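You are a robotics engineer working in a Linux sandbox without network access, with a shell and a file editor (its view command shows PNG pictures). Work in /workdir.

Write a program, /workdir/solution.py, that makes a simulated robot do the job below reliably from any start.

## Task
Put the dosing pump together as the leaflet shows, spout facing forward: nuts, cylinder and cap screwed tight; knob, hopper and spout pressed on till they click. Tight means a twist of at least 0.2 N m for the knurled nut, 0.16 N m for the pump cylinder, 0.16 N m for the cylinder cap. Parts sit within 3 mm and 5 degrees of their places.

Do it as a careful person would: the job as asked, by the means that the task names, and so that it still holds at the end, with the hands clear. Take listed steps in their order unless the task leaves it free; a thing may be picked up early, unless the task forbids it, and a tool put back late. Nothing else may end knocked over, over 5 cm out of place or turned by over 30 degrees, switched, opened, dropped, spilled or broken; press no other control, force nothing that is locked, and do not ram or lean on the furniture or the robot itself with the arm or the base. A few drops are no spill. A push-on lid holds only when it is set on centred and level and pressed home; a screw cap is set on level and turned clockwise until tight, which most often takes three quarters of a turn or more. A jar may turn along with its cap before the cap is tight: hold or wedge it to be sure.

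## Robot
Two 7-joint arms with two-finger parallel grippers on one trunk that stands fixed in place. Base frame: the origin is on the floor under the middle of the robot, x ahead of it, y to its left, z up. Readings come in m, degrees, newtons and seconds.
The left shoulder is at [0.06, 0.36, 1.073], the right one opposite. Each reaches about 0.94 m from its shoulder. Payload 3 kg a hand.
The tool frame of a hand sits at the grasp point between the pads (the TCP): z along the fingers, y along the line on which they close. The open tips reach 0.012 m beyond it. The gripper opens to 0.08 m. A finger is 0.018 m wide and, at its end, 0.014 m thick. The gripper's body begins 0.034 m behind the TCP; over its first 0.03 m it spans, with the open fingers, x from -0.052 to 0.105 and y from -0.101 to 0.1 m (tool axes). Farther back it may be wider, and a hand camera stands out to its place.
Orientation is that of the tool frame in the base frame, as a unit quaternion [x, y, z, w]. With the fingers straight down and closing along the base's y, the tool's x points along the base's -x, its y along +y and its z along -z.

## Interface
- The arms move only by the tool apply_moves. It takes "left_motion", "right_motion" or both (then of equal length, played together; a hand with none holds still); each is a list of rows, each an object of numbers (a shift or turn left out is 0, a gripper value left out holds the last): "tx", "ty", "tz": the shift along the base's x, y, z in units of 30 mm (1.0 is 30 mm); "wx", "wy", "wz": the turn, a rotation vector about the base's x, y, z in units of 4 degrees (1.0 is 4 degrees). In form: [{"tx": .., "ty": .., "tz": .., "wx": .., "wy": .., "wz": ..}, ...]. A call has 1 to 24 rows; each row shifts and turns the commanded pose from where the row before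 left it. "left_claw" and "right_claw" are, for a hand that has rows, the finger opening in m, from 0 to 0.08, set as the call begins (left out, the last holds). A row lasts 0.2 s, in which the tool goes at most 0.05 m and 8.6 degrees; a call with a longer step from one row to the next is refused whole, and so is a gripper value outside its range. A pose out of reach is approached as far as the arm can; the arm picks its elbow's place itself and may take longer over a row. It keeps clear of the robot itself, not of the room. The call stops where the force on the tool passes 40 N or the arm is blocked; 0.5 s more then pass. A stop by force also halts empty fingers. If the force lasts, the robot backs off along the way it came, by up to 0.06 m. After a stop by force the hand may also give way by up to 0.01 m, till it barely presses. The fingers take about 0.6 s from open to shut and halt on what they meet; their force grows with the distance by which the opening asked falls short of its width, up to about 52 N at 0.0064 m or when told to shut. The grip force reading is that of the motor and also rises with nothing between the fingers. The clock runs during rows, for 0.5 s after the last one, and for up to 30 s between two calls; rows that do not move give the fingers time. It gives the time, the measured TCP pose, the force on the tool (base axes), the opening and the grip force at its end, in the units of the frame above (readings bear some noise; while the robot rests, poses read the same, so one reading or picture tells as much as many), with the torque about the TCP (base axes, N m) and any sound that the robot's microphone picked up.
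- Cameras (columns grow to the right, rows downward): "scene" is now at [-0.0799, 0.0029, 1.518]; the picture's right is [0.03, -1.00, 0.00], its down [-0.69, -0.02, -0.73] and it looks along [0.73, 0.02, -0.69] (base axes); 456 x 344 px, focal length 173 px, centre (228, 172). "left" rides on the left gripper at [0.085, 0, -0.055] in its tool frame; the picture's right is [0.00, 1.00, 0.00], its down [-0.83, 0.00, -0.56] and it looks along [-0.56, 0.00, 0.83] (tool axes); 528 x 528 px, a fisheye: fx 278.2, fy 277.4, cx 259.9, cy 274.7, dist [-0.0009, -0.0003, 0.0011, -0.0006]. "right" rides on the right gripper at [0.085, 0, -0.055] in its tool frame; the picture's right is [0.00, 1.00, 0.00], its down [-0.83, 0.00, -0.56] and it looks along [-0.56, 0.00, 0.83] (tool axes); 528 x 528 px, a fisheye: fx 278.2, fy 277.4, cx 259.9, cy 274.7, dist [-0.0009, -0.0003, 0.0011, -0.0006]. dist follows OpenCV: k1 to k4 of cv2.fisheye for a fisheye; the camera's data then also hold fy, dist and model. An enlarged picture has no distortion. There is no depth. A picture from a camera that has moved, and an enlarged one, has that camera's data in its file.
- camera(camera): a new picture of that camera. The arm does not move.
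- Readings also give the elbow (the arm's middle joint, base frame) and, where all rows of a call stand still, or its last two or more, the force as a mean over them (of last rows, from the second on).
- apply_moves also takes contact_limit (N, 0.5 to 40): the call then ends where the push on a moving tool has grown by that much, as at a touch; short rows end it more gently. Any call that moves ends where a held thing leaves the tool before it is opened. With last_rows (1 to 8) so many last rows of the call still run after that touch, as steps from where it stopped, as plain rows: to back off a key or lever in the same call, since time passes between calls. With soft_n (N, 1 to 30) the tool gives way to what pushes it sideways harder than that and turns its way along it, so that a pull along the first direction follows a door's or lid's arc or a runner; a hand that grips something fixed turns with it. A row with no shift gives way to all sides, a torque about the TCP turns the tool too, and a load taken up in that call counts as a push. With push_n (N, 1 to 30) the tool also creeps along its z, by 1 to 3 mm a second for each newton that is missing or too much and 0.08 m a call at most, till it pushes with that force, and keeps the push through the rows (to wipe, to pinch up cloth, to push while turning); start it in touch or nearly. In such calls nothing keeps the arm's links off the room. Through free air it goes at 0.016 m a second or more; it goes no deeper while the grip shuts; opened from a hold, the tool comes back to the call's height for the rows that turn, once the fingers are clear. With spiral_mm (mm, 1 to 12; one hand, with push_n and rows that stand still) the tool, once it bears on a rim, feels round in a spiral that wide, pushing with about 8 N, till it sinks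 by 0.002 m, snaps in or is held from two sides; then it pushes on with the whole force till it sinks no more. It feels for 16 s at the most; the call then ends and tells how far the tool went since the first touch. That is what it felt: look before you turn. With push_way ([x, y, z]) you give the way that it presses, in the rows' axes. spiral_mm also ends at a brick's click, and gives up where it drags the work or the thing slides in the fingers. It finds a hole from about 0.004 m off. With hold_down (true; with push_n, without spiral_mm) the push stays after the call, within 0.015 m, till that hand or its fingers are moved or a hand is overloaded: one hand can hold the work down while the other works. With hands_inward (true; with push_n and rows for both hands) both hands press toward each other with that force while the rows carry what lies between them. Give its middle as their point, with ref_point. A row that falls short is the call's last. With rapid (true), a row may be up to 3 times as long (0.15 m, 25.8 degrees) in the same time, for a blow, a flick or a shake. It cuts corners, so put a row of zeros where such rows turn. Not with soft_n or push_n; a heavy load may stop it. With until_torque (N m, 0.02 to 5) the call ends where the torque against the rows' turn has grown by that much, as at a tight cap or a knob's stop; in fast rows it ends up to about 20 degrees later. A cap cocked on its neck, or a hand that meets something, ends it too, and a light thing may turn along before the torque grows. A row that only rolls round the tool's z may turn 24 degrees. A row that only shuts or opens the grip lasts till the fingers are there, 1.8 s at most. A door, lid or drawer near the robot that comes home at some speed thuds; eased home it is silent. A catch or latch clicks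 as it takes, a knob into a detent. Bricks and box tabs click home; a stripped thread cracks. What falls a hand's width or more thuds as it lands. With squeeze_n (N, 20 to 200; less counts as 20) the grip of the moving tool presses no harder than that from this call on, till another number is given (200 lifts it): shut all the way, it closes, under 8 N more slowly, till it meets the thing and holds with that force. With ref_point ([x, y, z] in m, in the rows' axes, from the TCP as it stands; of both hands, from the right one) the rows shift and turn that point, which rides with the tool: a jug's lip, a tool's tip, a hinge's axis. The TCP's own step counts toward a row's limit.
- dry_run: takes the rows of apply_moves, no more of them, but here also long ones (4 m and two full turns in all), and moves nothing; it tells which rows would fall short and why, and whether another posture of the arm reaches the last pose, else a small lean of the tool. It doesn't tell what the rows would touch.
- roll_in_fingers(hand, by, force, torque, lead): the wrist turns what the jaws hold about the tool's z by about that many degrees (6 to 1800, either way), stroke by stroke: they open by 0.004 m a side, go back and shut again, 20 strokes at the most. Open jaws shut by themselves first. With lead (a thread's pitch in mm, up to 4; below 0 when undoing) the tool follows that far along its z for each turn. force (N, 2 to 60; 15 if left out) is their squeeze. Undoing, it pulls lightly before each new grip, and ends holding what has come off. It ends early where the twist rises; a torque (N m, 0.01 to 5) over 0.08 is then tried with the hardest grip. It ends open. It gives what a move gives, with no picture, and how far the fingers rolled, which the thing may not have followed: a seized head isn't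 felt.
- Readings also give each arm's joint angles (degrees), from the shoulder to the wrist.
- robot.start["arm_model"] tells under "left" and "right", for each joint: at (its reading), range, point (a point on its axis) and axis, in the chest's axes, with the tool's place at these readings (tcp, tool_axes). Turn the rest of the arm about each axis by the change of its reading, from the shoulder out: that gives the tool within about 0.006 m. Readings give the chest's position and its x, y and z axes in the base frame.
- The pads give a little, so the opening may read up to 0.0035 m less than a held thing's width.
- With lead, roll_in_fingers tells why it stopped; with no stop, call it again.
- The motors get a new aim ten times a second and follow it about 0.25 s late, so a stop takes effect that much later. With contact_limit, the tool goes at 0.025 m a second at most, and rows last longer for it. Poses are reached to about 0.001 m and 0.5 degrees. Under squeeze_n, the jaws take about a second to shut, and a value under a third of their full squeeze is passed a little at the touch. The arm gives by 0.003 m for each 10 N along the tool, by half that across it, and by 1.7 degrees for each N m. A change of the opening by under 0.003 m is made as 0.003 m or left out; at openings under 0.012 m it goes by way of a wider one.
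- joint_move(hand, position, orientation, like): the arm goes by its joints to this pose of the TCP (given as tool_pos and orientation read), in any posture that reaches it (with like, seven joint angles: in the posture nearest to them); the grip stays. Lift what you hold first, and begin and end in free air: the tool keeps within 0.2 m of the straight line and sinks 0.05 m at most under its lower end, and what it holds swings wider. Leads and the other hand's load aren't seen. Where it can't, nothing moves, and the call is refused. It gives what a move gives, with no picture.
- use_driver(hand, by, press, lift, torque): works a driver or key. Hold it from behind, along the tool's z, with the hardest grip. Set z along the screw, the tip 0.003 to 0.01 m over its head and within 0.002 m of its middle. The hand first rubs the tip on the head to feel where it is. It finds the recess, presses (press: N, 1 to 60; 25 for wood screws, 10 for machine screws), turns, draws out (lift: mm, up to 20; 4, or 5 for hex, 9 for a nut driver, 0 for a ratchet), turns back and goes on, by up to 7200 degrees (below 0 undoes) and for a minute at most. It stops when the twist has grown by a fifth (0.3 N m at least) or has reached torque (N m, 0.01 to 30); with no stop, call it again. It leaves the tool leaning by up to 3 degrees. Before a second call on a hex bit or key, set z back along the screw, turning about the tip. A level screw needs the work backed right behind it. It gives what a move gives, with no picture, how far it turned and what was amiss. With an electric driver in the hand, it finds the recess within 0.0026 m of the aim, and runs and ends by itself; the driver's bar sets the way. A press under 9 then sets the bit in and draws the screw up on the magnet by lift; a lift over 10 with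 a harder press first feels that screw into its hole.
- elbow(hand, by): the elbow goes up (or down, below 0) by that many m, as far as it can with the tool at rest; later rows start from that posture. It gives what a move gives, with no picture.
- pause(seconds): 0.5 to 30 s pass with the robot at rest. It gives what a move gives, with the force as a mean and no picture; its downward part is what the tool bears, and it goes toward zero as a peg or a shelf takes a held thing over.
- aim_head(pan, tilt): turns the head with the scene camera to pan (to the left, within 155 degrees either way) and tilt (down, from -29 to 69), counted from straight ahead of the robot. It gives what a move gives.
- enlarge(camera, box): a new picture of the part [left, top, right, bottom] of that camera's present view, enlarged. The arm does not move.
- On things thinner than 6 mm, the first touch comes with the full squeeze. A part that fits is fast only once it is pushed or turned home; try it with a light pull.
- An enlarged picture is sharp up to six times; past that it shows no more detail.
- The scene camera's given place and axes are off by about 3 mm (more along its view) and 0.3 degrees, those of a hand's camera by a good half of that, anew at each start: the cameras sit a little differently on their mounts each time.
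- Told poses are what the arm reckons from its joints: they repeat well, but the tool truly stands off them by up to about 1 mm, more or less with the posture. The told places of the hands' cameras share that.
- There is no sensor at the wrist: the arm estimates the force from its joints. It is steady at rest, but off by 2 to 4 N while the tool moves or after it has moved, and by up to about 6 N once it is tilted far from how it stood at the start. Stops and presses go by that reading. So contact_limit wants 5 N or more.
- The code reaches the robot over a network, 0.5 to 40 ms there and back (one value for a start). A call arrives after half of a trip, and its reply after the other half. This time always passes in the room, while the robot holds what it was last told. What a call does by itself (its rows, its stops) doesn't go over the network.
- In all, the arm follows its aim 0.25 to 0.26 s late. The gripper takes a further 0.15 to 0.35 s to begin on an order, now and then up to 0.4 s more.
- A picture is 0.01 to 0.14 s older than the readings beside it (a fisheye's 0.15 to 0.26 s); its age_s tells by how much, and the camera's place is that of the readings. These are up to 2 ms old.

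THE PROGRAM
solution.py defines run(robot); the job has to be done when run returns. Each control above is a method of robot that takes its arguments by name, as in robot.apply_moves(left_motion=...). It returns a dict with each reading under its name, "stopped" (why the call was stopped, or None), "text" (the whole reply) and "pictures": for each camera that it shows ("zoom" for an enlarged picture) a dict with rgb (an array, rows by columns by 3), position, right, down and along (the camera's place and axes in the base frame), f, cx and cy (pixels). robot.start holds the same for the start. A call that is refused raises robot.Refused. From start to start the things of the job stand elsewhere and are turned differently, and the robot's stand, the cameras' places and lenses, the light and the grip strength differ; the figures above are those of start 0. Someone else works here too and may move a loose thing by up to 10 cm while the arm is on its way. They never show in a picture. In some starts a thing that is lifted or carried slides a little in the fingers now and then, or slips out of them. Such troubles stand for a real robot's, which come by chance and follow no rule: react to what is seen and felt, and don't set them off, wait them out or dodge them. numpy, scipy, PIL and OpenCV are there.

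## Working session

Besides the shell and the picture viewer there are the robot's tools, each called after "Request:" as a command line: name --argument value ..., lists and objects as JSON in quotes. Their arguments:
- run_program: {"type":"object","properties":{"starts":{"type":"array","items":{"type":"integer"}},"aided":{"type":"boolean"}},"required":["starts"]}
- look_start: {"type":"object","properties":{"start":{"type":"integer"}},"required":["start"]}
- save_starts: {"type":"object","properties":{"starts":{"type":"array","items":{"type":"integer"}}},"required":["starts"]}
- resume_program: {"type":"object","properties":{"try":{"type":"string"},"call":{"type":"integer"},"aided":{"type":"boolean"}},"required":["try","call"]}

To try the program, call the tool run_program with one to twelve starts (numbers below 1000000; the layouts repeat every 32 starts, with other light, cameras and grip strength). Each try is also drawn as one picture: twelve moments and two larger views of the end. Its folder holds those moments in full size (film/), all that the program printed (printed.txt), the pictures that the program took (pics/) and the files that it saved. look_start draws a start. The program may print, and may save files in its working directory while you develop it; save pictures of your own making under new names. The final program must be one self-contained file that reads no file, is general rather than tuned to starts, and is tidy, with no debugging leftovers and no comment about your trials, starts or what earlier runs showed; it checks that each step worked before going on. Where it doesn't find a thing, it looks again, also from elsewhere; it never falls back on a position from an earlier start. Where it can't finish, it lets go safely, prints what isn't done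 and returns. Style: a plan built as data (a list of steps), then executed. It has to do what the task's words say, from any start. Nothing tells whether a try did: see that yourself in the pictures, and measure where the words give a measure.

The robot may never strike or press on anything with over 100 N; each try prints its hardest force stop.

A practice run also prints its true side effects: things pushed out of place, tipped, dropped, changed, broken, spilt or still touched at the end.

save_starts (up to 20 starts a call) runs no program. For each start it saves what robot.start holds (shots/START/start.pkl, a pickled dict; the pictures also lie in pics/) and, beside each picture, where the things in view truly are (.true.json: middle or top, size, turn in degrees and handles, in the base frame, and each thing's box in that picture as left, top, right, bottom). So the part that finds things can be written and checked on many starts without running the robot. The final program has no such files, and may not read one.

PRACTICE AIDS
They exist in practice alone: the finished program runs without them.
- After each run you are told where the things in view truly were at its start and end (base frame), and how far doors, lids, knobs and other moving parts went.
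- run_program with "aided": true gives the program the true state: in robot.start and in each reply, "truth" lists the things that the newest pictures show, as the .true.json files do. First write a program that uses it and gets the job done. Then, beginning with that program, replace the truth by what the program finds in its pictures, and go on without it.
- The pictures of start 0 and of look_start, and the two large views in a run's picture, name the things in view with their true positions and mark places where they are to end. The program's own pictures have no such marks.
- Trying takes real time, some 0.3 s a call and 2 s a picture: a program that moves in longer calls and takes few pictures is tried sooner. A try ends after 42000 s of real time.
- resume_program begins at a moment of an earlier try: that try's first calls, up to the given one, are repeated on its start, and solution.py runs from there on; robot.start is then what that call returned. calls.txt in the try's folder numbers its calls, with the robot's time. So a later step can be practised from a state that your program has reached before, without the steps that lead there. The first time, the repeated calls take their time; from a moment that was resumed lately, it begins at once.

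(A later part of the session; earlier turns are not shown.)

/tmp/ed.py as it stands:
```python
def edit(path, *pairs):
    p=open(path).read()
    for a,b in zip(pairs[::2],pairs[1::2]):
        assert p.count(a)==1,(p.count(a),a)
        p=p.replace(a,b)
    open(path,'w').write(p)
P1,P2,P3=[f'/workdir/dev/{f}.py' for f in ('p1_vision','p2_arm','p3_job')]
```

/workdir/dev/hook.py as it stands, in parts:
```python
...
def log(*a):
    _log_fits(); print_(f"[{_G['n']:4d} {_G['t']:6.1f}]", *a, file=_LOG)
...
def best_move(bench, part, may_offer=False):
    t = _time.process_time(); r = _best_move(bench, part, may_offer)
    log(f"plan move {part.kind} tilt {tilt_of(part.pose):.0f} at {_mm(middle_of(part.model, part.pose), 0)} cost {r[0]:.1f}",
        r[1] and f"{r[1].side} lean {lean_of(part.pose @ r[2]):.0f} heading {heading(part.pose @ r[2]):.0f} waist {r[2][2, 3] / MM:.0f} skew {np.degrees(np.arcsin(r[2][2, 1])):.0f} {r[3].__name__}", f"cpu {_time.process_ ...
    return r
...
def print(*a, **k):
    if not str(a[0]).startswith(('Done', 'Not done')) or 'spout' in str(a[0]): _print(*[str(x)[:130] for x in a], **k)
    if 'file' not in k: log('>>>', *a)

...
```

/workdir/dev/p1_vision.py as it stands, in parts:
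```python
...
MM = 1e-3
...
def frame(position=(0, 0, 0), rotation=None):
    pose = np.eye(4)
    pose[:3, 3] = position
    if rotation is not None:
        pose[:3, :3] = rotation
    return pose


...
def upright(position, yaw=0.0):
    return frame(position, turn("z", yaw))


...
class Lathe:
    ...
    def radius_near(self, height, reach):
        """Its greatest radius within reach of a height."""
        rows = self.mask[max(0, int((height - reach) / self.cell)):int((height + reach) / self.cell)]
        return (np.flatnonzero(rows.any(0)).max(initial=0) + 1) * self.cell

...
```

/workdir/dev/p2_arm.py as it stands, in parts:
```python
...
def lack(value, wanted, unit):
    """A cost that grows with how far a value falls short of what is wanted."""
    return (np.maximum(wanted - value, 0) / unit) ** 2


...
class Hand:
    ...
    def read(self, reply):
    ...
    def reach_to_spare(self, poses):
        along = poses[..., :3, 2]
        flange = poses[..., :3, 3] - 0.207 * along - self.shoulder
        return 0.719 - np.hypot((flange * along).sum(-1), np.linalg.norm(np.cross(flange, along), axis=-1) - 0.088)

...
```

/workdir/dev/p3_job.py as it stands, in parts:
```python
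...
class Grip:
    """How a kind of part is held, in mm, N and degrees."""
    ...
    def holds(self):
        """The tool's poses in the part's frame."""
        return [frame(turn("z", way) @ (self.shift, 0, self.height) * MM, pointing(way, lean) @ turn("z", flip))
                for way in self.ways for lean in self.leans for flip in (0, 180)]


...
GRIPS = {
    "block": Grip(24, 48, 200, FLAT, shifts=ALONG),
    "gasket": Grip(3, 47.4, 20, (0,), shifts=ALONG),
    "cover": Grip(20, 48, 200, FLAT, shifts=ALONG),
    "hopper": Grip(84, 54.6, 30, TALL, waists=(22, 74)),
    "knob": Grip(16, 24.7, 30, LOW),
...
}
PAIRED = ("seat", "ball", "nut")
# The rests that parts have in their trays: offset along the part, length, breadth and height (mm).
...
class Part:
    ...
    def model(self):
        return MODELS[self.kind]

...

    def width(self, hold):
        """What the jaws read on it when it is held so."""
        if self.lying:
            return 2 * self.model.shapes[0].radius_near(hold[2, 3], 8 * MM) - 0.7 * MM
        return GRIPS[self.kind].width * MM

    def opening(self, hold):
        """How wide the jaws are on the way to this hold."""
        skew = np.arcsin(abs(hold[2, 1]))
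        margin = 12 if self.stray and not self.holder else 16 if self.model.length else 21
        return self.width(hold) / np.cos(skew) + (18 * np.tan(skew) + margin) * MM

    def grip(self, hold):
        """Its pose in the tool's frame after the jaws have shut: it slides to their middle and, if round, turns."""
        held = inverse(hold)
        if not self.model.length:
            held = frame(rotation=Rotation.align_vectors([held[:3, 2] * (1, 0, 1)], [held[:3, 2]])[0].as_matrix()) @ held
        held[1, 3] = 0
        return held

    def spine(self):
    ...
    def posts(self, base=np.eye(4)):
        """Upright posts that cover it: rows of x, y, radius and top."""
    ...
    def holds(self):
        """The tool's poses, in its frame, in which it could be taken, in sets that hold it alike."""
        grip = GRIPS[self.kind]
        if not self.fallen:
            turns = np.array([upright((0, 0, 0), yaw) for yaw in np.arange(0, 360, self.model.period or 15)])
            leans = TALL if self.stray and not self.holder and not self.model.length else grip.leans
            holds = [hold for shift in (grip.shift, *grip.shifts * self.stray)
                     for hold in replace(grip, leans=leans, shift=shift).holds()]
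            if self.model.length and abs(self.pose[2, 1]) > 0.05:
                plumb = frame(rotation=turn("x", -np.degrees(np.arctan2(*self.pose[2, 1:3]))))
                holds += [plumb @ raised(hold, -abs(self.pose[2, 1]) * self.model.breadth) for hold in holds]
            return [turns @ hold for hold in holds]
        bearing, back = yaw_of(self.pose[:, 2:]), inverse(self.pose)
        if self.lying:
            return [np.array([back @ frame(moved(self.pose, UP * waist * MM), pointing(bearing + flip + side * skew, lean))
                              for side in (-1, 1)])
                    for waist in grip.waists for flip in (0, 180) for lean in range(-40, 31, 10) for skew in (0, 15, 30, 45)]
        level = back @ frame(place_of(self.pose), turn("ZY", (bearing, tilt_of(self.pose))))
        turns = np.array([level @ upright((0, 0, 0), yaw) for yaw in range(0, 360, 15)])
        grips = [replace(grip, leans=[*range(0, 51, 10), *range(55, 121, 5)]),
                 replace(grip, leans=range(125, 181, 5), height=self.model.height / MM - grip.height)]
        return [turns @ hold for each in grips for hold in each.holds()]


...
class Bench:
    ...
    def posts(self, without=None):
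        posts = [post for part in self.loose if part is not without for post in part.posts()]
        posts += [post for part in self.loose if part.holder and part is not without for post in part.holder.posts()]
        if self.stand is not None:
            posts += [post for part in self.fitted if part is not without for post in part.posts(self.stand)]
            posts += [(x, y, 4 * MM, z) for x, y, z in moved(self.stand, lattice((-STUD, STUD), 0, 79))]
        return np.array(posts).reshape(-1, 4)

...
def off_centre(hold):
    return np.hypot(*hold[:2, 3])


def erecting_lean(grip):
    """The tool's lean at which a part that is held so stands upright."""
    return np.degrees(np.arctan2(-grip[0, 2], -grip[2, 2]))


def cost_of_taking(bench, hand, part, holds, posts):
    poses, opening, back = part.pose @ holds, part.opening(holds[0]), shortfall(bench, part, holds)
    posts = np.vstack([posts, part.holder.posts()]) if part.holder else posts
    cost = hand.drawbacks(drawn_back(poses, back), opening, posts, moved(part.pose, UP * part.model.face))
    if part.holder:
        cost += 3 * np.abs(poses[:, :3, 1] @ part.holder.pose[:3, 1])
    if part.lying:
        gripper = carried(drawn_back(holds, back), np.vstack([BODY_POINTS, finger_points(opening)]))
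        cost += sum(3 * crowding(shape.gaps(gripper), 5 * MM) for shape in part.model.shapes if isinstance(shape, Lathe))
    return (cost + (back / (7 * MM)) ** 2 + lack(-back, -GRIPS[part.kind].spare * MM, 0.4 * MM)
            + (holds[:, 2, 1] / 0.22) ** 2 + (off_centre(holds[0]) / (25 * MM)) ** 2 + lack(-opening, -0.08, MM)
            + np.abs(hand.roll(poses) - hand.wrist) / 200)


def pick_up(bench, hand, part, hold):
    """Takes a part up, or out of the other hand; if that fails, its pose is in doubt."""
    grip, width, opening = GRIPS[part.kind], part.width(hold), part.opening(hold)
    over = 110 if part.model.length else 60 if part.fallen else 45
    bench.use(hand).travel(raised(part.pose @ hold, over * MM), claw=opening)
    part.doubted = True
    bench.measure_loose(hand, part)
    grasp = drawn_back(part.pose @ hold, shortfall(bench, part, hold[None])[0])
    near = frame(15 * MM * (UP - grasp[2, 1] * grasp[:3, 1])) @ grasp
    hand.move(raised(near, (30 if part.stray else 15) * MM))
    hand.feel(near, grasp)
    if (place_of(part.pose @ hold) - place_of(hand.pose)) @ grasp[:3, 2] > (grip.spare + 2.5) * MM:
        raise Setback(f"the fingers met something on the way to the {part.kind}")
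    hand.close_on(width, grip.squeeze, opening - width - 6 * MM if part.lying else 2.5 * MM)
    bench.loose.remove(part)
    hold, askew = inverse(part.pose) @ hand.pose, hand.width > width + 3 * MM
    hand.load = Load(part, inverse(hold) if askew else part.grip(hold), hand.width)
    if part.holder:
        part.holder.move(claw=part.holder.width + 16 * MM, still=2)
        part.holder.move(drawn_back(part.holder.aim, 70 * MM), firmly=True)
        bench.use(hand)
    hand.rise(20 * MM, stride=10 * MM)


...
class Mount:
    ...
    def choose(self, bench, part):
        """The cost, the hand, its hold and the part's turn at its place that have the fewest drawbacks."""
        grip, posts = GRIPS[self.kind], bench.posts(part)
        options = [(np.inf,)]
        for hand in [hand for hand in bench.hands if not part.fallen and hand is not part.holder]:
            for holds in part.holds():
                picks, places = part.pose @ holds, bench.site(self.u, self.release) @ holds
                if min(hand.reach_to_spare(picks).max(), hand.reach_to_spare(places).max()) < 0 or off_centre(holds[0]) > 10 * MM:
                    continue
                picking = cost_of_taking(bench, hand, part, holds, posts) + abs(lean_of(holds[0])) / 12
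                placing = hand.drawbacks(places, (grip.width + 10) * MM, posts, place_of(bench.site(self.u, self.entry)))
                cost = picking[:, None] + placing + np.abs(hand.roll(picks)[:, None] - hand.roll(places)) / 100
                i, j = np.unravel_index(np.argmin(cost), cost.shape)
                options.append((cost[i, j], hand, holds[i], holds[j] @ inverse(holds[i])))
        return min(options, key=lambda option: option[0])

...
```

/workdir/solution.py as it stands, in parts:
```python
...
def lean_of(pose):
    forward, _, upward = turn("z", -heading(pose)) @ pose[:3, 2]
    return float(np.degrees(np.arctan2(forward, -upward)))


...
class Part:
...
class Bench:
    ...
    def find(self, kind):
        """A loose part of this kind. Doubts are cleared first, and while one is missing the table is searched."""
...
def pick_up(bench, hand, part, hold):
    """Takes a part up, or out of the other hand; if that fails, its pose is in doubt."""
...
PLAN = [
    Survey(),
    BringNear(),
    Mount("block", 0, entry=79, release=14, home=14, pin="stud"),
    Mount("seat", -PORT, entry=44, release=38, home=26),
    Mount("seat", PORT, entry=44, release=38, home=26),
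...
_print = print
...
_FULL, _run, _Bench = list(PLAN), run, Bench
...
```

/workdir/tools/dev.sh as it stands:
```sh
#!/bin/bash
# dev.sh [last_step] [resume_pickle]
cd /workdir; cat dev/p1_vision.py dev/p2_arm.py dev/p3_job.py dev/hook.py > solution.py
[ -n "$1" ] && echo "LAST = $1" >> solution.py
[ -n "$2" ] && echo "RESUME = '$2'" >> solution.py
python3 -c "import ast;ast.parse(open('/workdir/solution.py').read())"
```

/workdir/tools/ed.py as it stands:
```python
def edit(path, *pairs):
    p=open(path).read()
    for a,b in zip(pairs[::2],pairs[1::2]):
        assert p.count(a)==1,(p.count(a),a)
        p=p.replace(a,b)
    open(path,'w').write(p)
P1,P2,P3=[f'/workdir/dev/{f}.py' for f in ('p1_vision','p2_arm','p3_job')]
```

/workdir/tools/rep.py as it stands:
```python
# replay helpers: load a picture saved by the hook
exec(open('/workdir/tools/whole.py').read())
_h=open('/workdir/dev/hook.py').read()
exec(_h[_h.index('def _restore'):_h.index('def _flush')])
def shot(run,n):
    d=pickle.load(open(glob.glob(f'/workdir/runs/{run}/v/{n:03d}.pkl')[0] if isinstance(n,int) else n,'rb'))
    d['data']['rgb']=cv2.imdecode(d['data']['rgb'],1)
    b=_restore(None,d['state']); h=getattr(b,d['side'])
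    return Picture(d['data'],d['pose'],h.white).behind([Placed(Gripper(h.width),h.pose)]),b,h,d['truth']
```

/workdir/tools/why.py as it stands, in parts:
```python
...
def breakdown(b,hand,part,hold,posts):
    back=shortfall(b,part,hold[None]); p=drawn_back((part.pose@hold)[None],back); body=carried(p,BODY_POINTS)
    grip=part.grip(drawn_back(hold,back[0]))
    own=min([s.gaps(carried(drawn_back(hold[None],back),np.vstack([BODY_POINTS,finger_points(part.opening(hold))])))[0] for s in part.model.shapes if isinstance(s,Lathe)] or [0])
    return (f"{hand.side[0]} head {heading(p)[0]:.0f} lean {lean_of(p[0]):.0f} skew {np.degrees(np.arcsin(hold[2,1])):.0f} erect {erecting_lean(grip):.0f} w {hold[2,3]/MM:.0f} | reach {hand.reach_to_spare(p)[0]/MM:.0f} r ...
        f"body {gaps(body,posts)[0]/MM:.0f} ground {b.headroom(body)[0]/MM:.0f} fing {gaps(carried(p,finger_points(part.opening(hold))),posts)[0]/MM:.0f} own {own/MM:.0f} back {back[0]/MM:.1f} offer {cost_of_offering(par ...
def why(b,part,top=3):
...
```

```bash
cd /workdir && sed -n '344,484p;712,808p' dev/p1_vision.py; cat dev/hook.py
```

```text
    shares = np.linspace(-1, 1, 12)
    return colour, np.array([point for a in shares for b in (-1, 1)
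                             for point in ((a * x, b * y, height), (b * x, a * y, height))]) * MM


@dataclass(eq=False)
class Model:
    """How a kind of part looks. Its origin is the middle of its foot; sizes are in m."""
    shapes: list
    paint: list          # colours and points that bear them
    face: float          # height of the level face by which it is first found
    height: float
    breadth: float       # how far it reaches from its x axis
    length: float = 0.0  # of a flat part, along its x
    period: float = 0.0  # the turn after which it looks the same; 0 if it is round
    coat: str = ""       # the colour of its side, if it can fall over
    nozzle: float = 0.0  # how far that stands out along its -y

    @property
    def size(self):
        return max(self.height, self.length, 2 * self.breadth)

    @property
    def squat(self):
        return not self.length and self.height < 2.5 * self.breadth

    @cache
    def all_over(self):
        """The same with the colour that it shows in any posture."""
        return replace(self, paint=[(self.coat, self.shapes[0].skin())]) if self.coat else self

    def box(self, pose, margin):
        """The corners of a box round it."""
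        x, y = max(self.length / 2, self.breadth) + margin, self.breadth + margin
        return moved(pose, [(a, b, c) for a in (-x, x) for b in (-max(y, self.nozzle + margin / 2), y) for c in (0, self.height)])

    def edges(self, eye):
        found = [shape.edges(eye) for shape in self.shapes]
        return np.vstack([f[0] for f in found]), np.vstack([f[1] for f in found])

    def contains(self, points):
        inside = np.zeros(points.shape[:-1], bool)
        near = (points[..., 2] > 0) & (points[..., 2] < self.height) & (np.abs(points[..., 1]) < self.breadth)
        near &= np.abs(points[..., 0]) < max(self.length / 2, self.breadth)
        if near.any():
            inside[near] = np.any([shape.contains(points[near]) for shape in self.shapes], 0)
        return inside


STUD, PORT = 93, 55


def plate(height, rims, paint, period):
    holes = [Rim(diameter, (x, 0, height)) for x, diameter in rims + [(-STUD, 9.2), (STUD, 9.2)]]
    return Model([Slab((216, 48, height))] + holes, paint, height * MM, height * MM, 24 * MM, 216 * MM, period)


def turned(coat, profile, paint, face, *marks, nozzle=0):
    radius, height = np.max(profile, 0) * MM
    return Model([Lathe(profile), *marks], paint, face * MM, height, radius, 0.0, 360 if nozzle else 0, coat, nozzle * MM)


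STUD_PROFILE = [(0, 0), (4, 0), (4, 66), (3, 67), (0, 67)]
POCKETS = [(-PORT, 24.6), (0, 11.6), (PORT, 24.6)]
MODELS = {
    "tray": Model([Slab((276, 236, 11))], [border("navy", 131, 113, 11), border("table", 148, 128, 11)],
                  11 * MM, 11 * MM, 118 * MM, 276 * MM, 180),
    "stand": Model([Slab((240, 120, 12))] + [Slab((42, 22, 0), (u, -43.7, 12)) for u in (-PORT, PORT)]
                   + [Lathe(STUD_PROFILE, (u, 0, 12)) for u in (-STUD, STUD)],
                   [stripes("teal", 220, (-29, 32, 50), 12), dots("green", 9, (-PORT, -44, 12)),
                    dots("orange", 9, (PORT, -44, 12))], 12 * MM, 79 * MM, 60 * MM, 240 * MM, 360),
    "block": plate(30, POCKETS, [stripes("white", 200, (-18, 18), 30)], 180),
    "gasket": plate(3, POCKETS, [stripes("scarlet", 200, (-18, 18), 3)], 180),
    "cover": plate(20, [(-PORT, 36), (-PORT, 18.2), (-PORT, 16.4), (0, 24.4), (PORT, 32), (PORT, 14.2), (PORT, 12.4)],
                   [stripes("grey", 200, (-21, 21), 20), dots("green", 14, (-PORT, 0, 20)),
                    dots("orange", 12, (PORT, 0, 20))], 360),
    "ball": Model([Ball(8)], [dots("grey", 3, (0, 0, 16)), dots("navy or teal or table", 11.5, (0, 0, 6))],
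                  11 * MM, 16 * MM, 8 * MM),
    "seat": turned("blue", [(0, 0), (10.5, 0), (11.9, 4), (11.8, 23.8), (9.7, 24), (8.5, 22.8), (8.5, 6), (0, 6)],
                   [dots("blue", 10.5, (0, 0, 24))], 24, Rim(24, (0, 0, 6.2))),
    "nut": turned("brass", [(0, 8), (4.3, 8), (4.3, 1.2), (5.5, 0), (8.9, 0), (9, 5), (12.3, 5), (13.7, 6.5), (13.7, 16.5),
                            (12.3, 18), (4.3, 18), (4.3, 9), (0, 9)], [dots("brass or white", 9, (0, 0, 18))], 18),
    "cylinder": turned("grey or slate", [(0, 0), (11.8, 0), (11.8, 10), (17, 10), (16.8, 75.8), (14.4, 76), (12.9, 74.5),
                                         (12.9, 14), (0, 14)],
                       [dots("black", 6, (0, 0, 76)), dots("grey", 15.5, (0, 0, 76))], 76,
                       *[Rim(34.2, (0, 0, z)) for z in range(25, 60, 8)]),
    "piston": turned("grey or slate", [(0, 0), (11.5, 0), (12.5, 1), (12.5, 16), (5, 16), (4.8, 91.8), (3.5, 92), (3.5, 99),
                                       (2.5, 100), (0, 100)],
                     [dots("white", 9, (0, 0, 16))], 16, Rim(25.2, (0, 0, 7.2)), Rim(25.2, (0, 0, 8.9))),
    "cap": turned("black or slate", [(0, 13), (5.6, 13), (5.6, 11.3), (7.5, 9), (17.3, 9), (17.3, 1.8), (19, 0), (20.8, 0),
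                                     (20.7, 15.9), (5.6, 16), (5.6, 13.5), (0, 13.5)],
                  [dots("black or slate", 13, (0, 0, 16)), dots("black", 2.5, (0, 0, 16))], 16,
                  Rim(41.8, (0, 0, 8.9)), Rim(34.4, (0, 0, 8.9))),
    "knob": turned("red", [(0, 9), (3.8, 9), (3.8, 1.1), (4.8, 0), (13, 0), (13, 18), (9, 22), (0, 22)],
                   [dots("red", 6, (0, 0, 22)), dots("red", 13.2, (0, 0, 13))], 20, Rim(26.2, (0, 0, 8.6))),
    "hopper": turned("green", [(0, 0), (8, 0), (8, 10), (11, 10), (11, 34), (28, 60), (28, 92), (26, 92), (26, 61), (0, 35)],
                     [dots("green", 18, (0, 0, 92))], 92),
    "spout": turned("orange", [(0, 0), (5, 0), (6, 1), (6, 10), (10, 10), (10, 42), (8, 44), (0, 44)],
                    [dots("orange", 5, (0, 0, 44)), dots("orange", 1, (0, 0, 44))], 43,
                    Lathe([(3.2, 10), (3.2, 39)], (0, 0, 34.4), turn("x", 90)),
                    Lathe([(0, 17), (3.2, 17), (3.2, 26)], (0, -46, 0)), nozzle=50),
}
# The ends of the pins that a nut, the cap and the knob go over; their origin is the tip.
PINS = {
    "stud": Placed(Lathe([(0, 0), (4, 0), (4, 11), (3, 12), (0, 12)]), frame(-12 * MM * UP)),
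    "rod": Placed(Lathe([(0, 0), (4.8, 0), (4.8, 19.8), (3.5, 20), (3.5, 27), (2.5, 28), (0, 28)]), frame(-28 * MM * UP)),
}


def fingertips(width):
    """The outlines of the two pads as the hand's camera sees them, in the tool's frame."""
    outline = [((8.95, -5.4), (8.95, 9.6)), ((1, 9.6), (8.95, 9.6)), ((1, -5.4), (8.95, -5.4))]
    marks = [[(9, side * (width / 2 / MM + y), z) for y, z in ends] for side in (-1, 1) for ends in outline]
    pads = [("black", np.array([(9, side * (width / 2 / MM + y), z) for y in (3, 7) for z in (-3, 2, 7)]) * MM)
            for side in (-1, 1)]
    return Model([Lines(marks)], pads, 0.0, 0.0, 0.0)


# ---------------------------------------------------------------- finding and measuring

SIGHT_STEPS = np.r_[1:12:1.0, 12:40:2.0, 40:150:4.0] * MM


@dataclass
class Sighting:
    pose: np.ndarray
    support: float = 0.0   # the share of the model's edges that the pictures bear out
    colour: float = 0.0    # how well its colours agree
    evidence: float = 0.0  # the length (mm) of clear edges that it accounts for, beyond what chance would give

    @property
    def score(self):
        return self.support * min(1.0, self.colour / 0.75)

    @property
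    def merit(self):
        return self.evidence * min(1.0, self.colour / 0.75)

    def proves(self, model, share=1.0):
        """Whether there is enough evidence, or this share of it, for a thing of the model's size."""
        return self.merit > share * 0.45 * model.size / MM
    return found


def middle_of(model, pose):
    return moved(pose, UP * model.height / 2)


def lowest(model, pose):
    """The height of the model's lowest point."""
    if model.length:
        return model.box(pose, 0)[:, 2].min()
    if not model.coat:
        return pose[2, 3]
    radii, heights = model.shapes[0].profile.T
    return pose[2, 3] + (heights * pose[2, 2] - radii * np.hypot(*pose[2, :2])).min()


def resting(model, place, rotation):
    """The pose in which the model, so turned, rests on a floor with its middle over this place."""
    pose = frame(rotation=rotation)
    return frame(place - np.r_[middle_of(model, pose)[:2], lowest(model, pose)], rotation)


def erected(model, pose):
    """The pose, set upright about the model's middle."""
    return upright(middle_of(model, pose) - UP * model.height / 2, yaw_of(pose))


def stray_guesses(picture, model, area, floor):
    """The likeliest poses within area of a model that may stand, lean, lie or be upside down."""
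    place = np.r_[np.mean(area, 1), floor(np.mean(area, 1))]
    poses = [seen.pose for seen in detect(picture, model, area, floor)]
    if model.length:
        poses += upright_guesses(picture, model, area, place[2] + 20 * MM, np.arange(0, model.period, 4), 2)
    for tilt in () if not model.coat else (45, 90, 135, 180) if model.squat else (65, 90):
        yaws = np.arange(0, 360, 360 if tilt == 180 else 20 if model.squat else 7.5)
        postures = [resting(model, place, turn("ZYZ", (yaw, tilt, roll))) for yaw in yaws for roll in ((9, 171) if model.nozzle else (0,))]
        height = middle_of(model, postures[0])[2]
        for pose in guesses(picture, model.all_over(), area, height, postures, partial(cast_stencil, picture, height), 2, model.height / 80):
            middle = middle_of(model, pose)
            poses.append(along_sight(picture, pose, middle, floor(middle) - place[2]))
    return poses


def along_sight(picture, pose, point, rise):
    """The pose, risen by so much while this point of it stays where the picture shows it."""
    sight = picture.eye - point
    return frame(rise * sight / sight[2]) @ pose


def look_alikes(pictures, model, pose):
    """Poses for which this one is easily taken: nearer or farther, shifted, tipped or end for end."""
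    middle, step = frame(UP * model.height / 2), min(25, 0.9 / max(model.length, model.height))
    changes = [(0, 0, 0, 0, 0, 0)]
    for side in (-1, 1):
        if model.length:
            changes += [(0, 0, 0, 16 * side, 0, 0), (0, 0, 0, 0, step * side, 0), (0, 0, 0, 0, 0, step * side)]
        if model.coat:
            changes += [(0, 0, 0, step * side, 0, 0), (0, 0, 0, 0, step * side, 0), (0, 0, 8 * MM * side, 0, 0, 0)]
        if model.nozzle:
            changes += [(0, 0, 0, 0, 0, 20 * side), (0, 0, 0, 0, 0, 165 * side)]
    if model.coat:
        changes.append((0, 0, 0, 0, 180, 0))
    rises = (-10 * MM, 10 * MM) if model.coat or model.length else ()
    return ([pose @ middle @ twist(change) @ inverse(middle) for change in changes]
            + [along_sight(picture, pose, middle_of(model, pose), rise) for picture in pictures for rise in rises])


def fit_freely(pictures, model, pose):
    """Fits a model in any posture; a ball has but one, on the floor."""
    rise, tilt = (4 * MM, 6) if model.coat or model.length else (0.3 * MM, 1e-3)
    return fit(pictures, model.all_over(), pose, [4 * MM, 4 * MM, rise] + [tilt] * 3, 4 * MM, frame(middle_of(model, pose)))


def detect_stray(pictures, model, area, floor, is_new, count):
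    """The best few sightings within area of a model that may rest in any posture, if is_new(pose)."""
    def fits(poses):
        return [seen for seen in (fit_freely(pictures, model, pose) for pose in poses) if is_new(seen.pose)]

    found, rough = [], fits(pose for picture in pictures for pose in stray_guesses(picture, model, area, floor))
    while rough and len(found) < count:
        seen = best(rough, "merit")
        rough = [other for other in rough if not alike(other.pose, seen.pose, 6 * MM, 20)]
        for _ in range(5):
            better = best(fits(look_alikes(pictures, model, seen.pose)), "merit")
            if better.merit < max(seen.merit + 1, 0):
                break
            seen = better
        found.append(seen)
    return found


def turned_like(model, pose, other):
    """Of the turns about its axis in which the model looks as in this pose, the nearest to another pose."""
    change = inverse(pose) @ other
    angle = np.degrees(np.arctan2(change[1, 0] - change[0, 1], change[0, 0] + change[1, 1]))
    return pose @ upright((0, 0, 0), model.period * round(angle / model.period) if model.period else angle)


# ================================================================ development hook (not part of the final program)
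import os, pickle, time as _time
np.set_printoptions(precision=4, suppress=True, linewidth=200)
_LOG = open("log.txt", "w", buffering=1)
_G = dict(n=0, t=0.0, truth=None, pic=0, bench=None, fits=[], picture=None, depth=0)
print_ = print
def log(*a):
    _log_fits(); print_(f"[{_G['n']:4d} {_G['t']:6.1f}]", *a, file=_LOG)
def _mm(v, d=1): return np.round(np.asarray(v, float) / MM, d).tolist()

class Spy:
    def __init__(self, robot): self._r = robot; self.start = robot.start; self.Refused = robot.Refused
    def __getattr__(self, name):
        f = getattr(self._r, name)
        def call(**kw):
            _G['n'] += 1
            try: reply = f(**kw)
            except self.Refused as e:
                log('REFUSED', name, e); raise
            if 'truth' in reply and name in ('camera', 'enlarge'): _G['truth'] = reply['truth']
            if name in ('camera', 'enlarge'):
                _G['data'] = reply['pictures']['zoom' if name == 'enlarge' else kw['camera']]
                return reply
            t0, _G['t'] = _G['t'], reply.get('t', _G['t'])
            side = kw.get('hand') or ('left' if 'left_motion' in kw else 'right')
            rows = kw.get(side + '_motion', [])
            opts = {k.replace(side + '_', ''): (round(v, 4) if isinstance(v, float) else v) for k, v in kw.items() if not k.endswith('_motion') and k != 'hand'}
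            pose = frame(reply[side + '_tool_pos'], Rotation.from_quat(reply[side + '_orientation']).as_matrix())
            extra = [l[:260] for l in reply['text'].split('\n') if l.strip() and not l.startswith(('t:', 'left_', 'right_', 'left joints', 'right joints', 'chest', 'head'))]
            log(f"  {side[0].upper()} {name[:5]} r{len(rows)} dt{_G['t'] - t0:.1f}", opts or '', _mm(pose[:3, 3]), f"y{heading(pose):.0f} l{lean_of(pose):.0f} q7 {reply[side + '_joint angles'][6]:.0f} ez{reply[side + '_elbow'][2]:.2f}",
                'F', reply[side + '_force'], f"T{reply[side + '_wrist_torque'][2]:.2f}", f"w{reply[side + '_width'] / MM:.1f}", *extra)
            return reply
        return call

def _state(b):
    P = lambda p: (p.kind, p.pose.copy(), p.fast, p.stray, p.doubted, p.holder and p.holder.side)
    return dict(stand=b.stand, loose=[P(p) for p in b.loose], fitted=[P(p) for p in b.fitted], last_seen=dict(b.last_seen), trays=dict(b.trays), front=b.front, back=b.back, snags=list(b.snags), terraces=list(b.terraces), stand_moved=b.stand_moved,
                busy=b.busy and b.busy.side,
                hands=[dict({k: v for k, v in h.__dict__.items() if k not in ('robot', 'bench', 'lens', 'load')}, lens=dict(h.lens.__dict__, rgb=np.zeros((528, 528, 0))),
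                            load=h.load and (P(h.load.part), h.load.grip, h.load.goal, h.load.width)) for h in b.hands])
def _restore(robot, s):
    b = Bench.__new__(Bench); hs = []
    for d in s['hands']:
        h = Hand.__new__(Hand); h.__dict__.update(d); h.robot, h.bench = robot, b
        h.lens = Picture.__new__(Picture); h.lens.__dict__.update(d['lens'])
        h.load = d['load'] and Load(Part(*d['load'][0][:5]), d['load'][1], (d['load'][3:] or [h.width])[0], d['load'][2]); h.parked = d.get('parked', d['side'] != s['busy']); hs.append(h)
    b.hands = b.left, b.right = tuple(hs)
    b.busy = s['busy'] and getattr(b, s['busy'])
    b.stand, b.last_seen, b.trays, b.front = s['stand'], s['last_seen'], s['trays'], s['front']
    b.back = s.get('back', 0.95)
    b.snags, b.stand_moved, b.terraces = s.get('snags', []), s.get('stand_moved', False), s.get('terraces', [])
    b.loose, b.fitted = ([Part(*p[:4], len(p) > 4 and p[4] is True, getattr(b, p[5]) if len(p) > 5 and p[5] else None) for p in s[k]] for k in ('loose', 'fitted'))
    return b

def _flush():
    _log_fits()
    p = _G['picture']
    if p is None: return
    im = np.clip(p.rgb * 175, 0, 255).astype(np.uint8)[:, :, ::-1].copy()
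    raw = im.copy()
    for model, seen, points in _G['fits']:
        for q in p.project(points): cv2.circle(im, tuple(np.round(q).astype(int).tolist()), 1, (255, 0, 255) if seen.support > .3 else (0, 200, 255), -1)
    cv2.imwrite(f"v/{_G['pic']:03d}.jpg", im, [1, 85])
    _G['picture'], _G['fits'] = None, []

def _watch(name):
    old = getattr(Hand, name)
    def new(self, *a):
        _flush()
        p = old(self, *a)
        _G['pic'] += 1; _G['picture'] = p
        d = dict(_G['data']); d['rgb'] = cv2.imencode('.png', np.asarray(d['rgb']), [16, 1])[1]
        pickle.dump(dict(data=d, pose=p.pose, side=self.side, state=_state(_G['bench']), truth=_G['truth'], n=_G['n']), open(f"v/{_G['pic']:03d}.pkl", 'wb'))
        log(f"picture {_G['pic']} {self.side} {name} f{p.focal[0]:.0f}")
        return p
    setattr(Hand, name, new)
_watch('view'); _watch('closeup')

def _true(kind, near):
    ts = [t for t in _G['truth'] or [] if t['name'].split()[-1].rstrip('0123456789_') == kind or t['name'].split()[1:2] == [kind]]
    return min(ts, key=lambda t: apart(t['centre'], near)) if ts else None
def _against(kind, pose):
    t = _true(kind, place_of(pose))
    if t is None: return ''
    m = MODELS[kind]
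    c = moved(pose, (0, -0.0205 if kind == 'spout' else 0, m.height / 2))
    return f"| err {_mm(c[:2] - t['centre'][:2])} z {_mm(pose[2, 3] - t['foot_top_z'][0])} yaw {wrapped(yaw_of(pose) - t['yaw'], m.period) if m.period else 0:.1f} tilt {t.get('tilt')}"

_fit = fit
_BEST = {}
def _log_fits():
    for kind, (score, text, drawn) in _BEST.items():
        print_(f"[{_G['n']:4d} {_G['t']:6.1f}]", text, file=_LOG)
        p, model, seen = drawn
        if _G['picture'] is not None and p.rgb is _G['picture'].rgb:
            _G['fits'].append((model, seen, moved(seen.pose, outline(p, model, seen.pose)[0])))
    _BEST.clear()
def fit(pictures, model, guess, spread=None, slide=3 * MM, axes=None):
    seen = _fit(pictures, model, guess, spread, slide, axes)
    if _G['depth'] >= 10: return seen
    picture = pictures[-1]
    kind = next((k for k, m in MODELS.items() if m.shapes is model.shapes), None)
    if kind is None and model.shapes[0] is MODELS['stand']: kind = 'stand'
    score = seen.score if _G['depth'] else seen.support
    if (score > 0.2 or not _G['depth']) and score >= _BEST.get(kind, [0])[0]:
        _BEST[kind] = (score, f"    fit {kind} sup {seen.support:.2f} col {seen.colour:.2f} m {seen.merit:.0f} at {_mm(place_of(seen.pose))} yaw {yaw_of(seen.pose):.1f} tilt {tilt_of(seen.pose):.1f} shift {_mm(place_of(seen.pose) - place_of(guess))} "
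                       + (_against(kind, seen.pose) if kind and kind != 'tray' else ''), (picture, model, seen))
    return seen
def _deep(f):
    def g(*a, **k):
        _G['depth'] += 1
        try: return f(*a, **k)
        finally: _G['depth'] -= 1
    return g
detect = _deep(detect)
_detect_stray = detect_stray
def _true_stray(kind, model, pose):
    c = moved(pose, (0, -0.0205 if kind == 'spout' else 0, model.height / 2))
    t = _true(kind, c)
    return '| no truth' if t is None else f"| err {_mm(c - t['centre'], 0)} tilt {t.get('tilt')}"
def detect_stray(pictures, model, area, floor, is_new, count):
    _G['depth'] += 10; t = _time.process_time()
    try: found = _detect_stray(pictures, model, area, floor, is_new, count)
    finally: _G['depth'] -= 10
    kind, seen = next(k for k, m in MODELS.items() if m is model), best(found, 'merit')
    if found:
        log(f"    fit stray {kind} x{len(pictures)} m {sorted((round(s.merit) for s in found), reverse=True)} sup {seen.support:.2f} col {seen.colour:.2f} mid {_mm(middle_of(model, seen.pose), 0)} tilt {tilt_of(seen.pose):.0f}",
            _true_stray(kind, model, seen.pose), f"cpu {_time.process_time() - t:.1f}")
        _G['fits'].append((model, seen, moved(seen.pose, outline(pictures[-1], model, seen.pose)[0])))
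    return found
_best_move, _set_down, _choose = best_move, set_down, Mount.choose
def best_move(bench, part, may_offer=False):
    t = _time.process_time(); r = _best_move(bench, part, may_offer)
    log(f"plan move {part.kind} tilt {tilt_of(part.pose):.0f} at {_mm(middle_of(part.model, part.pose), 0)} cost {r[0]:.1f}",
        r[1] and f"{r[1].side} lean {lean_of(part.pose @ r[2]):.0f} heading {heading(part.pose @ r[2]):.0f} waist {r[2][2, 3] / MM:.0f} skew {np.degrees(np.arcsin(r[2][2, 1])):.0f} {r[3].__name__}", f"cpu {_time.process_time() - t:.1f}")
    return r
def set_down(bench, hand):
    log('set down', hand.load.part.kind); _set_down(bench, hand); log('is down', _mm(place_of(bench.loose[0].pose), 0), f"tilt {tilt_of(bench.loose[0].pose):.0f}")
def _choose_logged(self, bench, part):
    r = _choose(self, bench, part); log(f"plan mount {part.kind} tilt {tilt_of(part.pose):.0f} cost {r[0]:.1f}"); return r
Mount.choose = _choose_logged

_print = print
def print(*a, **k):
    if not str(a[0]).startswith(('Done', 'Not done')) or 'spout' in str(a[0]): _print(*[str(x)[:130] for x in a], **k)
    if 'file' not in k: log('>>>', *a)

_carry_out = carry_out
def carry_out(step, bench, refused):
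    _G['bench'] = bench
    index = next(i for i, s in enumerate(_FULL) if s is step)
    pickle.dump(dict(_state(bench), step=index, n=_G['n']), open(f"s{index:02d}.pkl", 'wb'))
    log(f"=== step {index}: {step}   cpu {_time.process_time():.0f} wall {_time.time() - _G['t0']:.0f}")
    return _carry_out(step, bench, refused)

_FULL, _run, _Bench = list(PLAN), run, Bench
def run(robot):
    global Bench
    os.makedirs('v', exist_ok=True); _G['t0'] = _time.time()
    spy = Spy(robot)
    if RESUME:
        s = pickle.load(open(RESUME, 'rb')); _G['n'] = s['n']
        b = _restore(spy, s); Bench = lambda robot: b
        PLAN[:] = PLAN[s['step']:LAST]
    else:
        PLAN[:] = PLAN[:LAST]
    try: _run(spy)
    finally:
        _flush(); log(f"end cpu {_time.process_time():.0f} wall {_time.time() - _G['t0']:.0f}")
RESUME, LAST = None, None
```

```bash
cd /workdir && cat > /tmp/e.py <<'EOF'
exec(open('/workdir/tools/ed.py').read())
edit(P3,
'''PAIRED = ("seat"''',
'''# Where the gasket's sides can't be got at, one finger dips into a port's hole and the other takes its end.
PINCH, PINCHED_AT = Grip(14, 40.4, 20, (35,), (-90, 90), spare=2.5), 87.5
PAIRED = ("seat"''',
'''    def width(self, hold):
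        """What the jaws read on it when it is held so."""
        if self.lying:
            return 2 * self.model.shapes[0].radius_near(hold[2, 3], 8 * MM) - 0.7 * MM
        return GRIPS[self.kind].width * MM
''',
'''    def style(self, hold):
        return PINCH if self.model.length and abs(hold[0, 1]) > 0.7 else GRIPS[self.kind]

    def width(self, hold):
        """What the jaws read on it when it is held so."""
        if self.lying:
            return 2 * self.model.shapes[0].radius_near(hold[2, 3], 8 * MM) - 0.7 * MM
        return self.style(hold).width * MM
''',
'''        held[1, 3] = 0
        return held
''',
'''        if self.style(hold) is not PINCH:
            held[1, 3] = 0
        return held
''',
'''        if not self.fallen:
            turns = np.array([upright((0, 0, 0), yaw) for yaw in np.arange(0, 360, self.model.period or 15)])
''',
'''        if self.model.length or not self.fallen:
            turns = np.array([upright((0, 0, 0), yaw) for yaw in np.arange(0, 360, self.model.period or 15)])
''',
'''            if self.model.length and abs(self.pose[2, 1]) > 0.05:
''',
'''            if self.kind == "gasket" and self.stray:
                holds += [frame((PINCHED_AT * MM, 0, 0)) @ hold for hold in PINCH.holds()]
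            elif self.model.length and abs(self.pose[2, 1]) > 0.05:
''',
'''lack(-back, -GRIPS[part.kind].spare * MM, 0.4 * MM)''', '''lack(-back, -part.style(holds[0]).spare * MM, 0.4 * MM)''',
'''    grip, width, opening = GRIPS[part.kind], part.width(hold), part.opening(hold)
''', '''    grip, width, opening = part.style(hold), part.width(hold), part.opening(hold)
''',
'''opening - width - 6 * MM if part.lying else 2.5 * MM)''', '''opening - width - 6 * MM if part.lying or skewed(hold) else 2.5 * MM)''',
'''def erecting_lean(grip):''',
'''def skewed(hold):
    return abs(hold[2, 1]) > 0.1


def erecting_lean(grip):''',
'''                if min(hand.reach_to_spare(picks).max(), hand.reach_to_spare(places).max()) < 0 or off_centre(holds[0]) > 10 * MM:
                    continue
''',
'''                reach = min(hand.reach_to_spare(picks).max(), hand.reach_to_spare(places).max())
                if reach < 0 or off_centre(holds[0]) > 10 * MM or skewed(holds[0]):
                    continue
''')
EOF
python3 /tmp/e.py
cat tools/why.py; for s in 7 9 19 14 4; do echo == $s; grep -n "plan move\|>>>" runs/043_start$s/log.txt | cut -c1-150 | head -8; done
```

```text
# why.py run picture kind : cost breakdown of the holds for a stray part
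exec(open('/workdir/tools/rep.py').read())
def breakdown(b,hand,part,hold,posts):
    back=shortfall(b,part,hold[None]); p=drawn_back((part.pose@hold)[None],back); body=carried(p,BODY_POINTS)
    grip=part.grip(drawn_back(hold,back[0]))
    own=min([s.gaps(carried(drawn_back(hold[None],back),np.vstack([BODY_POINTS,finger_points(part.opening(hold))])))[0] for s in part.model.shapes if isinstance(s,Lathe)] or [0])
    return (f"{hand.side[0]} head {heading(p)[0]:.0f} lean {lean_of(p[0]):.0f} skew {np.degrees(np.arcsin(hold[2,1])):.0f} erect {erecting_lean(grip):.0f} w {hold[2,3]/MM:.0f} | reach {hand.reach_to_spare(p)[0]/MM:.0f} roll {hand.roll(p)[0]:.0f} "
        f"body {gaps(body,posts)[0]/MM:.0f} ground {b.headroom(body)[0]/MM:.0f} fing {gaps(carried(p,finger_points(part.opening(hold))),posts)[0]/MM:.0f} own {own/MM:.0f} back {back[0]/MM:.1f} offer {cost_of_offering(part,grip):.0f}")
def why(b,part,top=3):
    posts=b.posts(part); b.snags=[]
    print(part.kind,'mid',middle_of(part.model,part.pose).round(3),'axis',part.pose[:3,2].round(2),'stand',place_of(b.stand).round(3),round(yaw_of(b.stand)))
    rows=[]
    for hand in b.hands:
        for holds in part.holds():
            holds=holds[(part.pose@holds)[:,2,2]<-.55]
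            if len(holds):
                cost=cost_of_taking(b,hand,part,holds,posts); i=np.argmin(cost)
                grip=part.grip(drawn_back(holds[i],shortfall(b,part,holds[i][None])[0]))
                rows.append((cost[i],cost_of_offering(part,grip),hand,holds[i]))
    for key in (lambda r:r[0],lambda r:r[0]+r[1]):
        for r in sorted(rows,key=key)[:top]: print(f'  {r[0]:.0f}',breakdown(b,r[2],part,r[3],posts))
        print('  --')
if __name__=='__main__':
    for n in sys.argv[2].split(','):
        p,b,h,tr=shot(sys.argv[1],int(n)); part=next(q for q in b.loose if q.kind==sys.argv[3]); why(b,part)
== 7
35:[  16   25.5] >>> Done: finding the parts
61:[  36   67.0] >>> Done: bringing the stand within reach
94:[  57   96.9] >>> Done: setting the block in
106:[  65  109.8] >>> Setback in setting the gasket in: FORCED DROP
116:[  72  126.0] plan move gasket tilt 27 at [673.0, 436.0, 757.0] cost inf None cpu 0.1
117:[  72  126.0] plan move gasket tilt 27 at [673.0, 436.0, 757.0] cost 9.1 left lean -0 heading -0 waist -7 skew 27 set_down cpu 0.7
118:[  72  126.0] plan move cover tilt 0 at [677.0, 392.0, 755.0] cost inf None cpu 0.1
119:[  72  126.0] >>> Setback in setting the gasket in: no hand gets at the gasket
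== 9
35:[  16   27.1] >>> Done: finding the parts
49:[  26   49.7] >>> Done: bringing the stand within reach
60:[  33   65.7] >>> Setback in setting the block in: stopped in row 8 (left hand): the held thing left the tool; the commanded pose is now the measur
85:[  52  113.5] >>> Setback in setting the block in: the jaws shut to 50 mm instead of 48 mm
125:[  80  157.1] >>> Done: setting the block in
131:[  82  161.3] >>> Setback in setting the gasket in: the gasket is not where it was
140:[  88  172.3] plan move gasket tilt 21 at [732.0, 321.0, 754.0] cost inf None cpu 0.2
141:[  88  172.3] plan move gasket tilt 21 at [732.0, 321.0, 754.0] cost 7.9 left lean 0 heading -154 waist -5 skew 21 set_down cpu 0.6
== 19
35:[  16   25.0] >>> Done: finding the parts
61:[  36   67.0] >>> Done: bringing the stand within reach
73:[  44   83.1] >>> Setback in setting the block in: FORCED DROP
122:[  79  151.7] >>> Done: setting the block in
128:[  81  156.0] >>> Setback in setting the gasket in: the gasket is not where it was
137:[  87  166.8] plan move gasket tilt 23 at [688.0, 426.0, 756.0] cost 8.1 left lean -0 heading -2 waist -6 skew 23 set_down cpu 0.8
143:[  91  181.5] >>> Setback in setting the gasket in: the fingers met something on the way to the gasket
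152:[  97  192.2] plan move gasket tilt 23 at [688.0, 426.0, 756.0] cost 8.0 left lean -0 heading -2 waist -6 skew 23 set_down cpu 0.8
== 14
35:[  16   24.8] >>> Done: finding the parts
61:[  36   72.9] >>> Done: bringing the stand within reach
73:[  44   90.0] >>> Setback in setting the block in: FORCED DROP
94:[  59  142.1] >>> Setback in setting the block in: the block is not where it was
154:[ 102  240.1] >>> Done: setting the block in
160:[ 104  244.3] >>> Setback in setting the gasket in: the gasket is not where it was
169:[ 110  255.0] plan move gasket tilt 24 at [731.0, 455.0, 756.0] cost 8.0 left lean -0 heading -16 waist -6 skew 24 set_down cpu 0.6
176:[ 115  273.8] >>> Setback in setting the gasket in: the jaws shut to 20 mm instead of 47 mm
== 4
35:[  16   25.2] >>> Done: finding the parts
61:[  36   75.0] >>> Done: bringing the stand within reach
73:[  44   92.4] >>> Setback in setting the block in: FORCED DROP
83:[  51  105.4] plan move block tilt 26 at [722.0, 406.0, 768.0] cost 19.4 left lean -0 heading 1 waist 12 skew -26 set_down cpu 1.3
90:[  56  124.5] >>> Setback in setting the block in: the jaws shut to 56 mm instead of 48 mm
92:[  57  125.6] >>> Setback in setting the block in: stopped in row 1 (left hand): the force on the tool passed its limit at 40 N (the readings are f
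101:[  63  135.2] plan move block tilt 26 at [722.0, 413.0, 767.0] cost 19.7 left lean 0 heading 1 waist 12 skew -26 set_down cpu 0.9
108:[  68  151.5] >>> Setback in setting the block in: the jaws shut to 56 mm instead of 48 mm
```

```bash
cd /workdir && cat > /tmp/q.py <<'EOF'
__name__='x'
exec(open('/workdir/tools/why.py').read())
import re,glob
for run in ('043_start7','043_start9','043_start19','043_start14'):
    L=open(f'/workdir/runs/{run}/log.txt').read().split('\n'); seen=set()
    for i,l in enumerate(L):
        m=re.search(r'plan move gasket tilt (\d+) at (\[.*?\]) cost (\S+)',l)
        if not m or m[1]+m[2][:4] in seen: continue
        seen.add(m[1]+m[2][:4])
        n=next((int(re.search(r'picture (\d+)',k)[1]) for k in L[i:] if '] picture' in k),None)
        if n is None: continue
        p,b,h,tr=shot(run,n); b.snags=[]
        part=next((q for q in b.loose if q.kind=='gasket'),None)
        if part is None: continue
        r=best_move(b,part,True)
        print(run,n,l[:13],'tilt',m[1],m[2],'was',m[3],'now',round(r[0],1), r[1] and breakdown(b,r[1],part,r[2],b.posts(part)))
EOF
timeout 500 python3 /tmp/q.py 2>&1 | cut -c1-260
```

```text
043_start7 28 [  72  126.0] tilt 27 [673.0, 436.0, 757.0] was inf now 13.3 l head -90 lean -8 skew 0 erect -35 w 14 | reach 97 roll -52 body 34 ground 34 fing 17 own 0 back 0.0 offer inf
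043_start7 34 [  91  183.0] tilt 28 [673.0, 436.0, 757.0] was inf now 13.0 l head -90 lean -7 skew 0 erect -35 w 14 | reach 97 roll -52 body 34 ground 34 fing 17 own 0 back 0.0 offer inf
043_start9 35 [  88  172.3] tilt 21 [732.0, 321.0, 754.0] was inf now 25.8 l head -64 lean 14 skew 0 erect 35 w 14 | reach 65 roll -18 body 41 ground 29 fing 14 own 0 back 0.0 offer inf
043_start9 47 [ 151  332.8] tilt 0 [735.0, 256.0, 746.0] was inf now 66.5 l head 118 lean -35 skew 0 erect -35 w 14 | reach 88 roll 168 body 46 ground 9 fing 98 own 0 back 1.8 offer inf
043_start19 34 [  87  166.8] tilt 23 [688.0, 426.0, 756.0] was 8.1 now 13.1 l head -92 lean -12 skew 0 erect -35 w 14 | reach 84 roll -52 body 43 ground 39 fing 75 own 0 back 0.0 offer inf
043_start19 43 [ 123  255.2] tilt 37 [691.0, 355.0, 760.0] was 4.4 now 12.9 l head -92 lean 2 skew 0 erect -35 w 14 | reach 253 roll -47 body 40 ground 40 fing 8 own 0 back 0.0 offer inf
043_start19 46 [ 133  278.8] tilt 36 [690.0, 355.0, 760.0] was 7.3 now 12.8 l head -92 lean 1 skew 0 erect -35 w 14 | reach 82 roll -47 body 40 ground 40 fing 8 own 0 back 0.0 offer inf
043_start14 45 [ 110  255.0] tilt 24 [731.0, 455.0, 756.0] was 8.0 now 13.0 l head -106 lean -11 skew 0 erect -35 w 14 | reach 52 roll -67 body 43 ground 39 fing 75 own 0 back 0.0 offer inf
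043_start14 48 [ 121  284.8] tilt 17 [736.0, 470.0, 753.0] was 3.3 now 13.0 l head -105 lean -18 skew 0 erect -35 w 14 | reach 51 roll -67 body 44 ground 33 fing 85 own 0 back 0.0 offer inf
```

```bash
cd /workdir && python3 - <<'EOF'
exec(open('/workdir/tools/ed.py').read())
edit(P3,'Grip(14, 40.4, 20, (35,)','Grip(14, 40.4, 20, (25, 35)')
EOF
cat > dev/x21.py <<'EOF'
# practice experiment: pinch the gasket again and again
_holds = Part.holds
class Pinching:
    def __init__(self, lean): self.lean = lean
    def __str__(self): return f"pinching {self.lean}"
    def do(self, bench):
        part = bench.find('gasket'); part.stray = True
        Part.holds = lambda p: [h for h in _holds(p) if p.kind != 'gasket' or (p.style(h[0]) is PINCH and abs(abs(lean_of(h[0])) - self.lean) < 2)]
        cost, hand, hold, leave = best_move(bench, part)
        pick_up(bench, hand, part, hold)
        _print('picked', self.lean, f'cost {cost:.0f} w {hand.width / MM:.1f}')
        leave(bench, hand)
PLAN[1:] = [PLAN[1], PLAN[2], Pinching(35), Pinching(35), Pinching(25), Pinching(25), Pinching(35)]
_FULL[:] = PLAN
ATTEMPTS = 3
EOF
tools/dev.sh; cat dev/x21.py >> solution.py
```

```text
(no output)
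```

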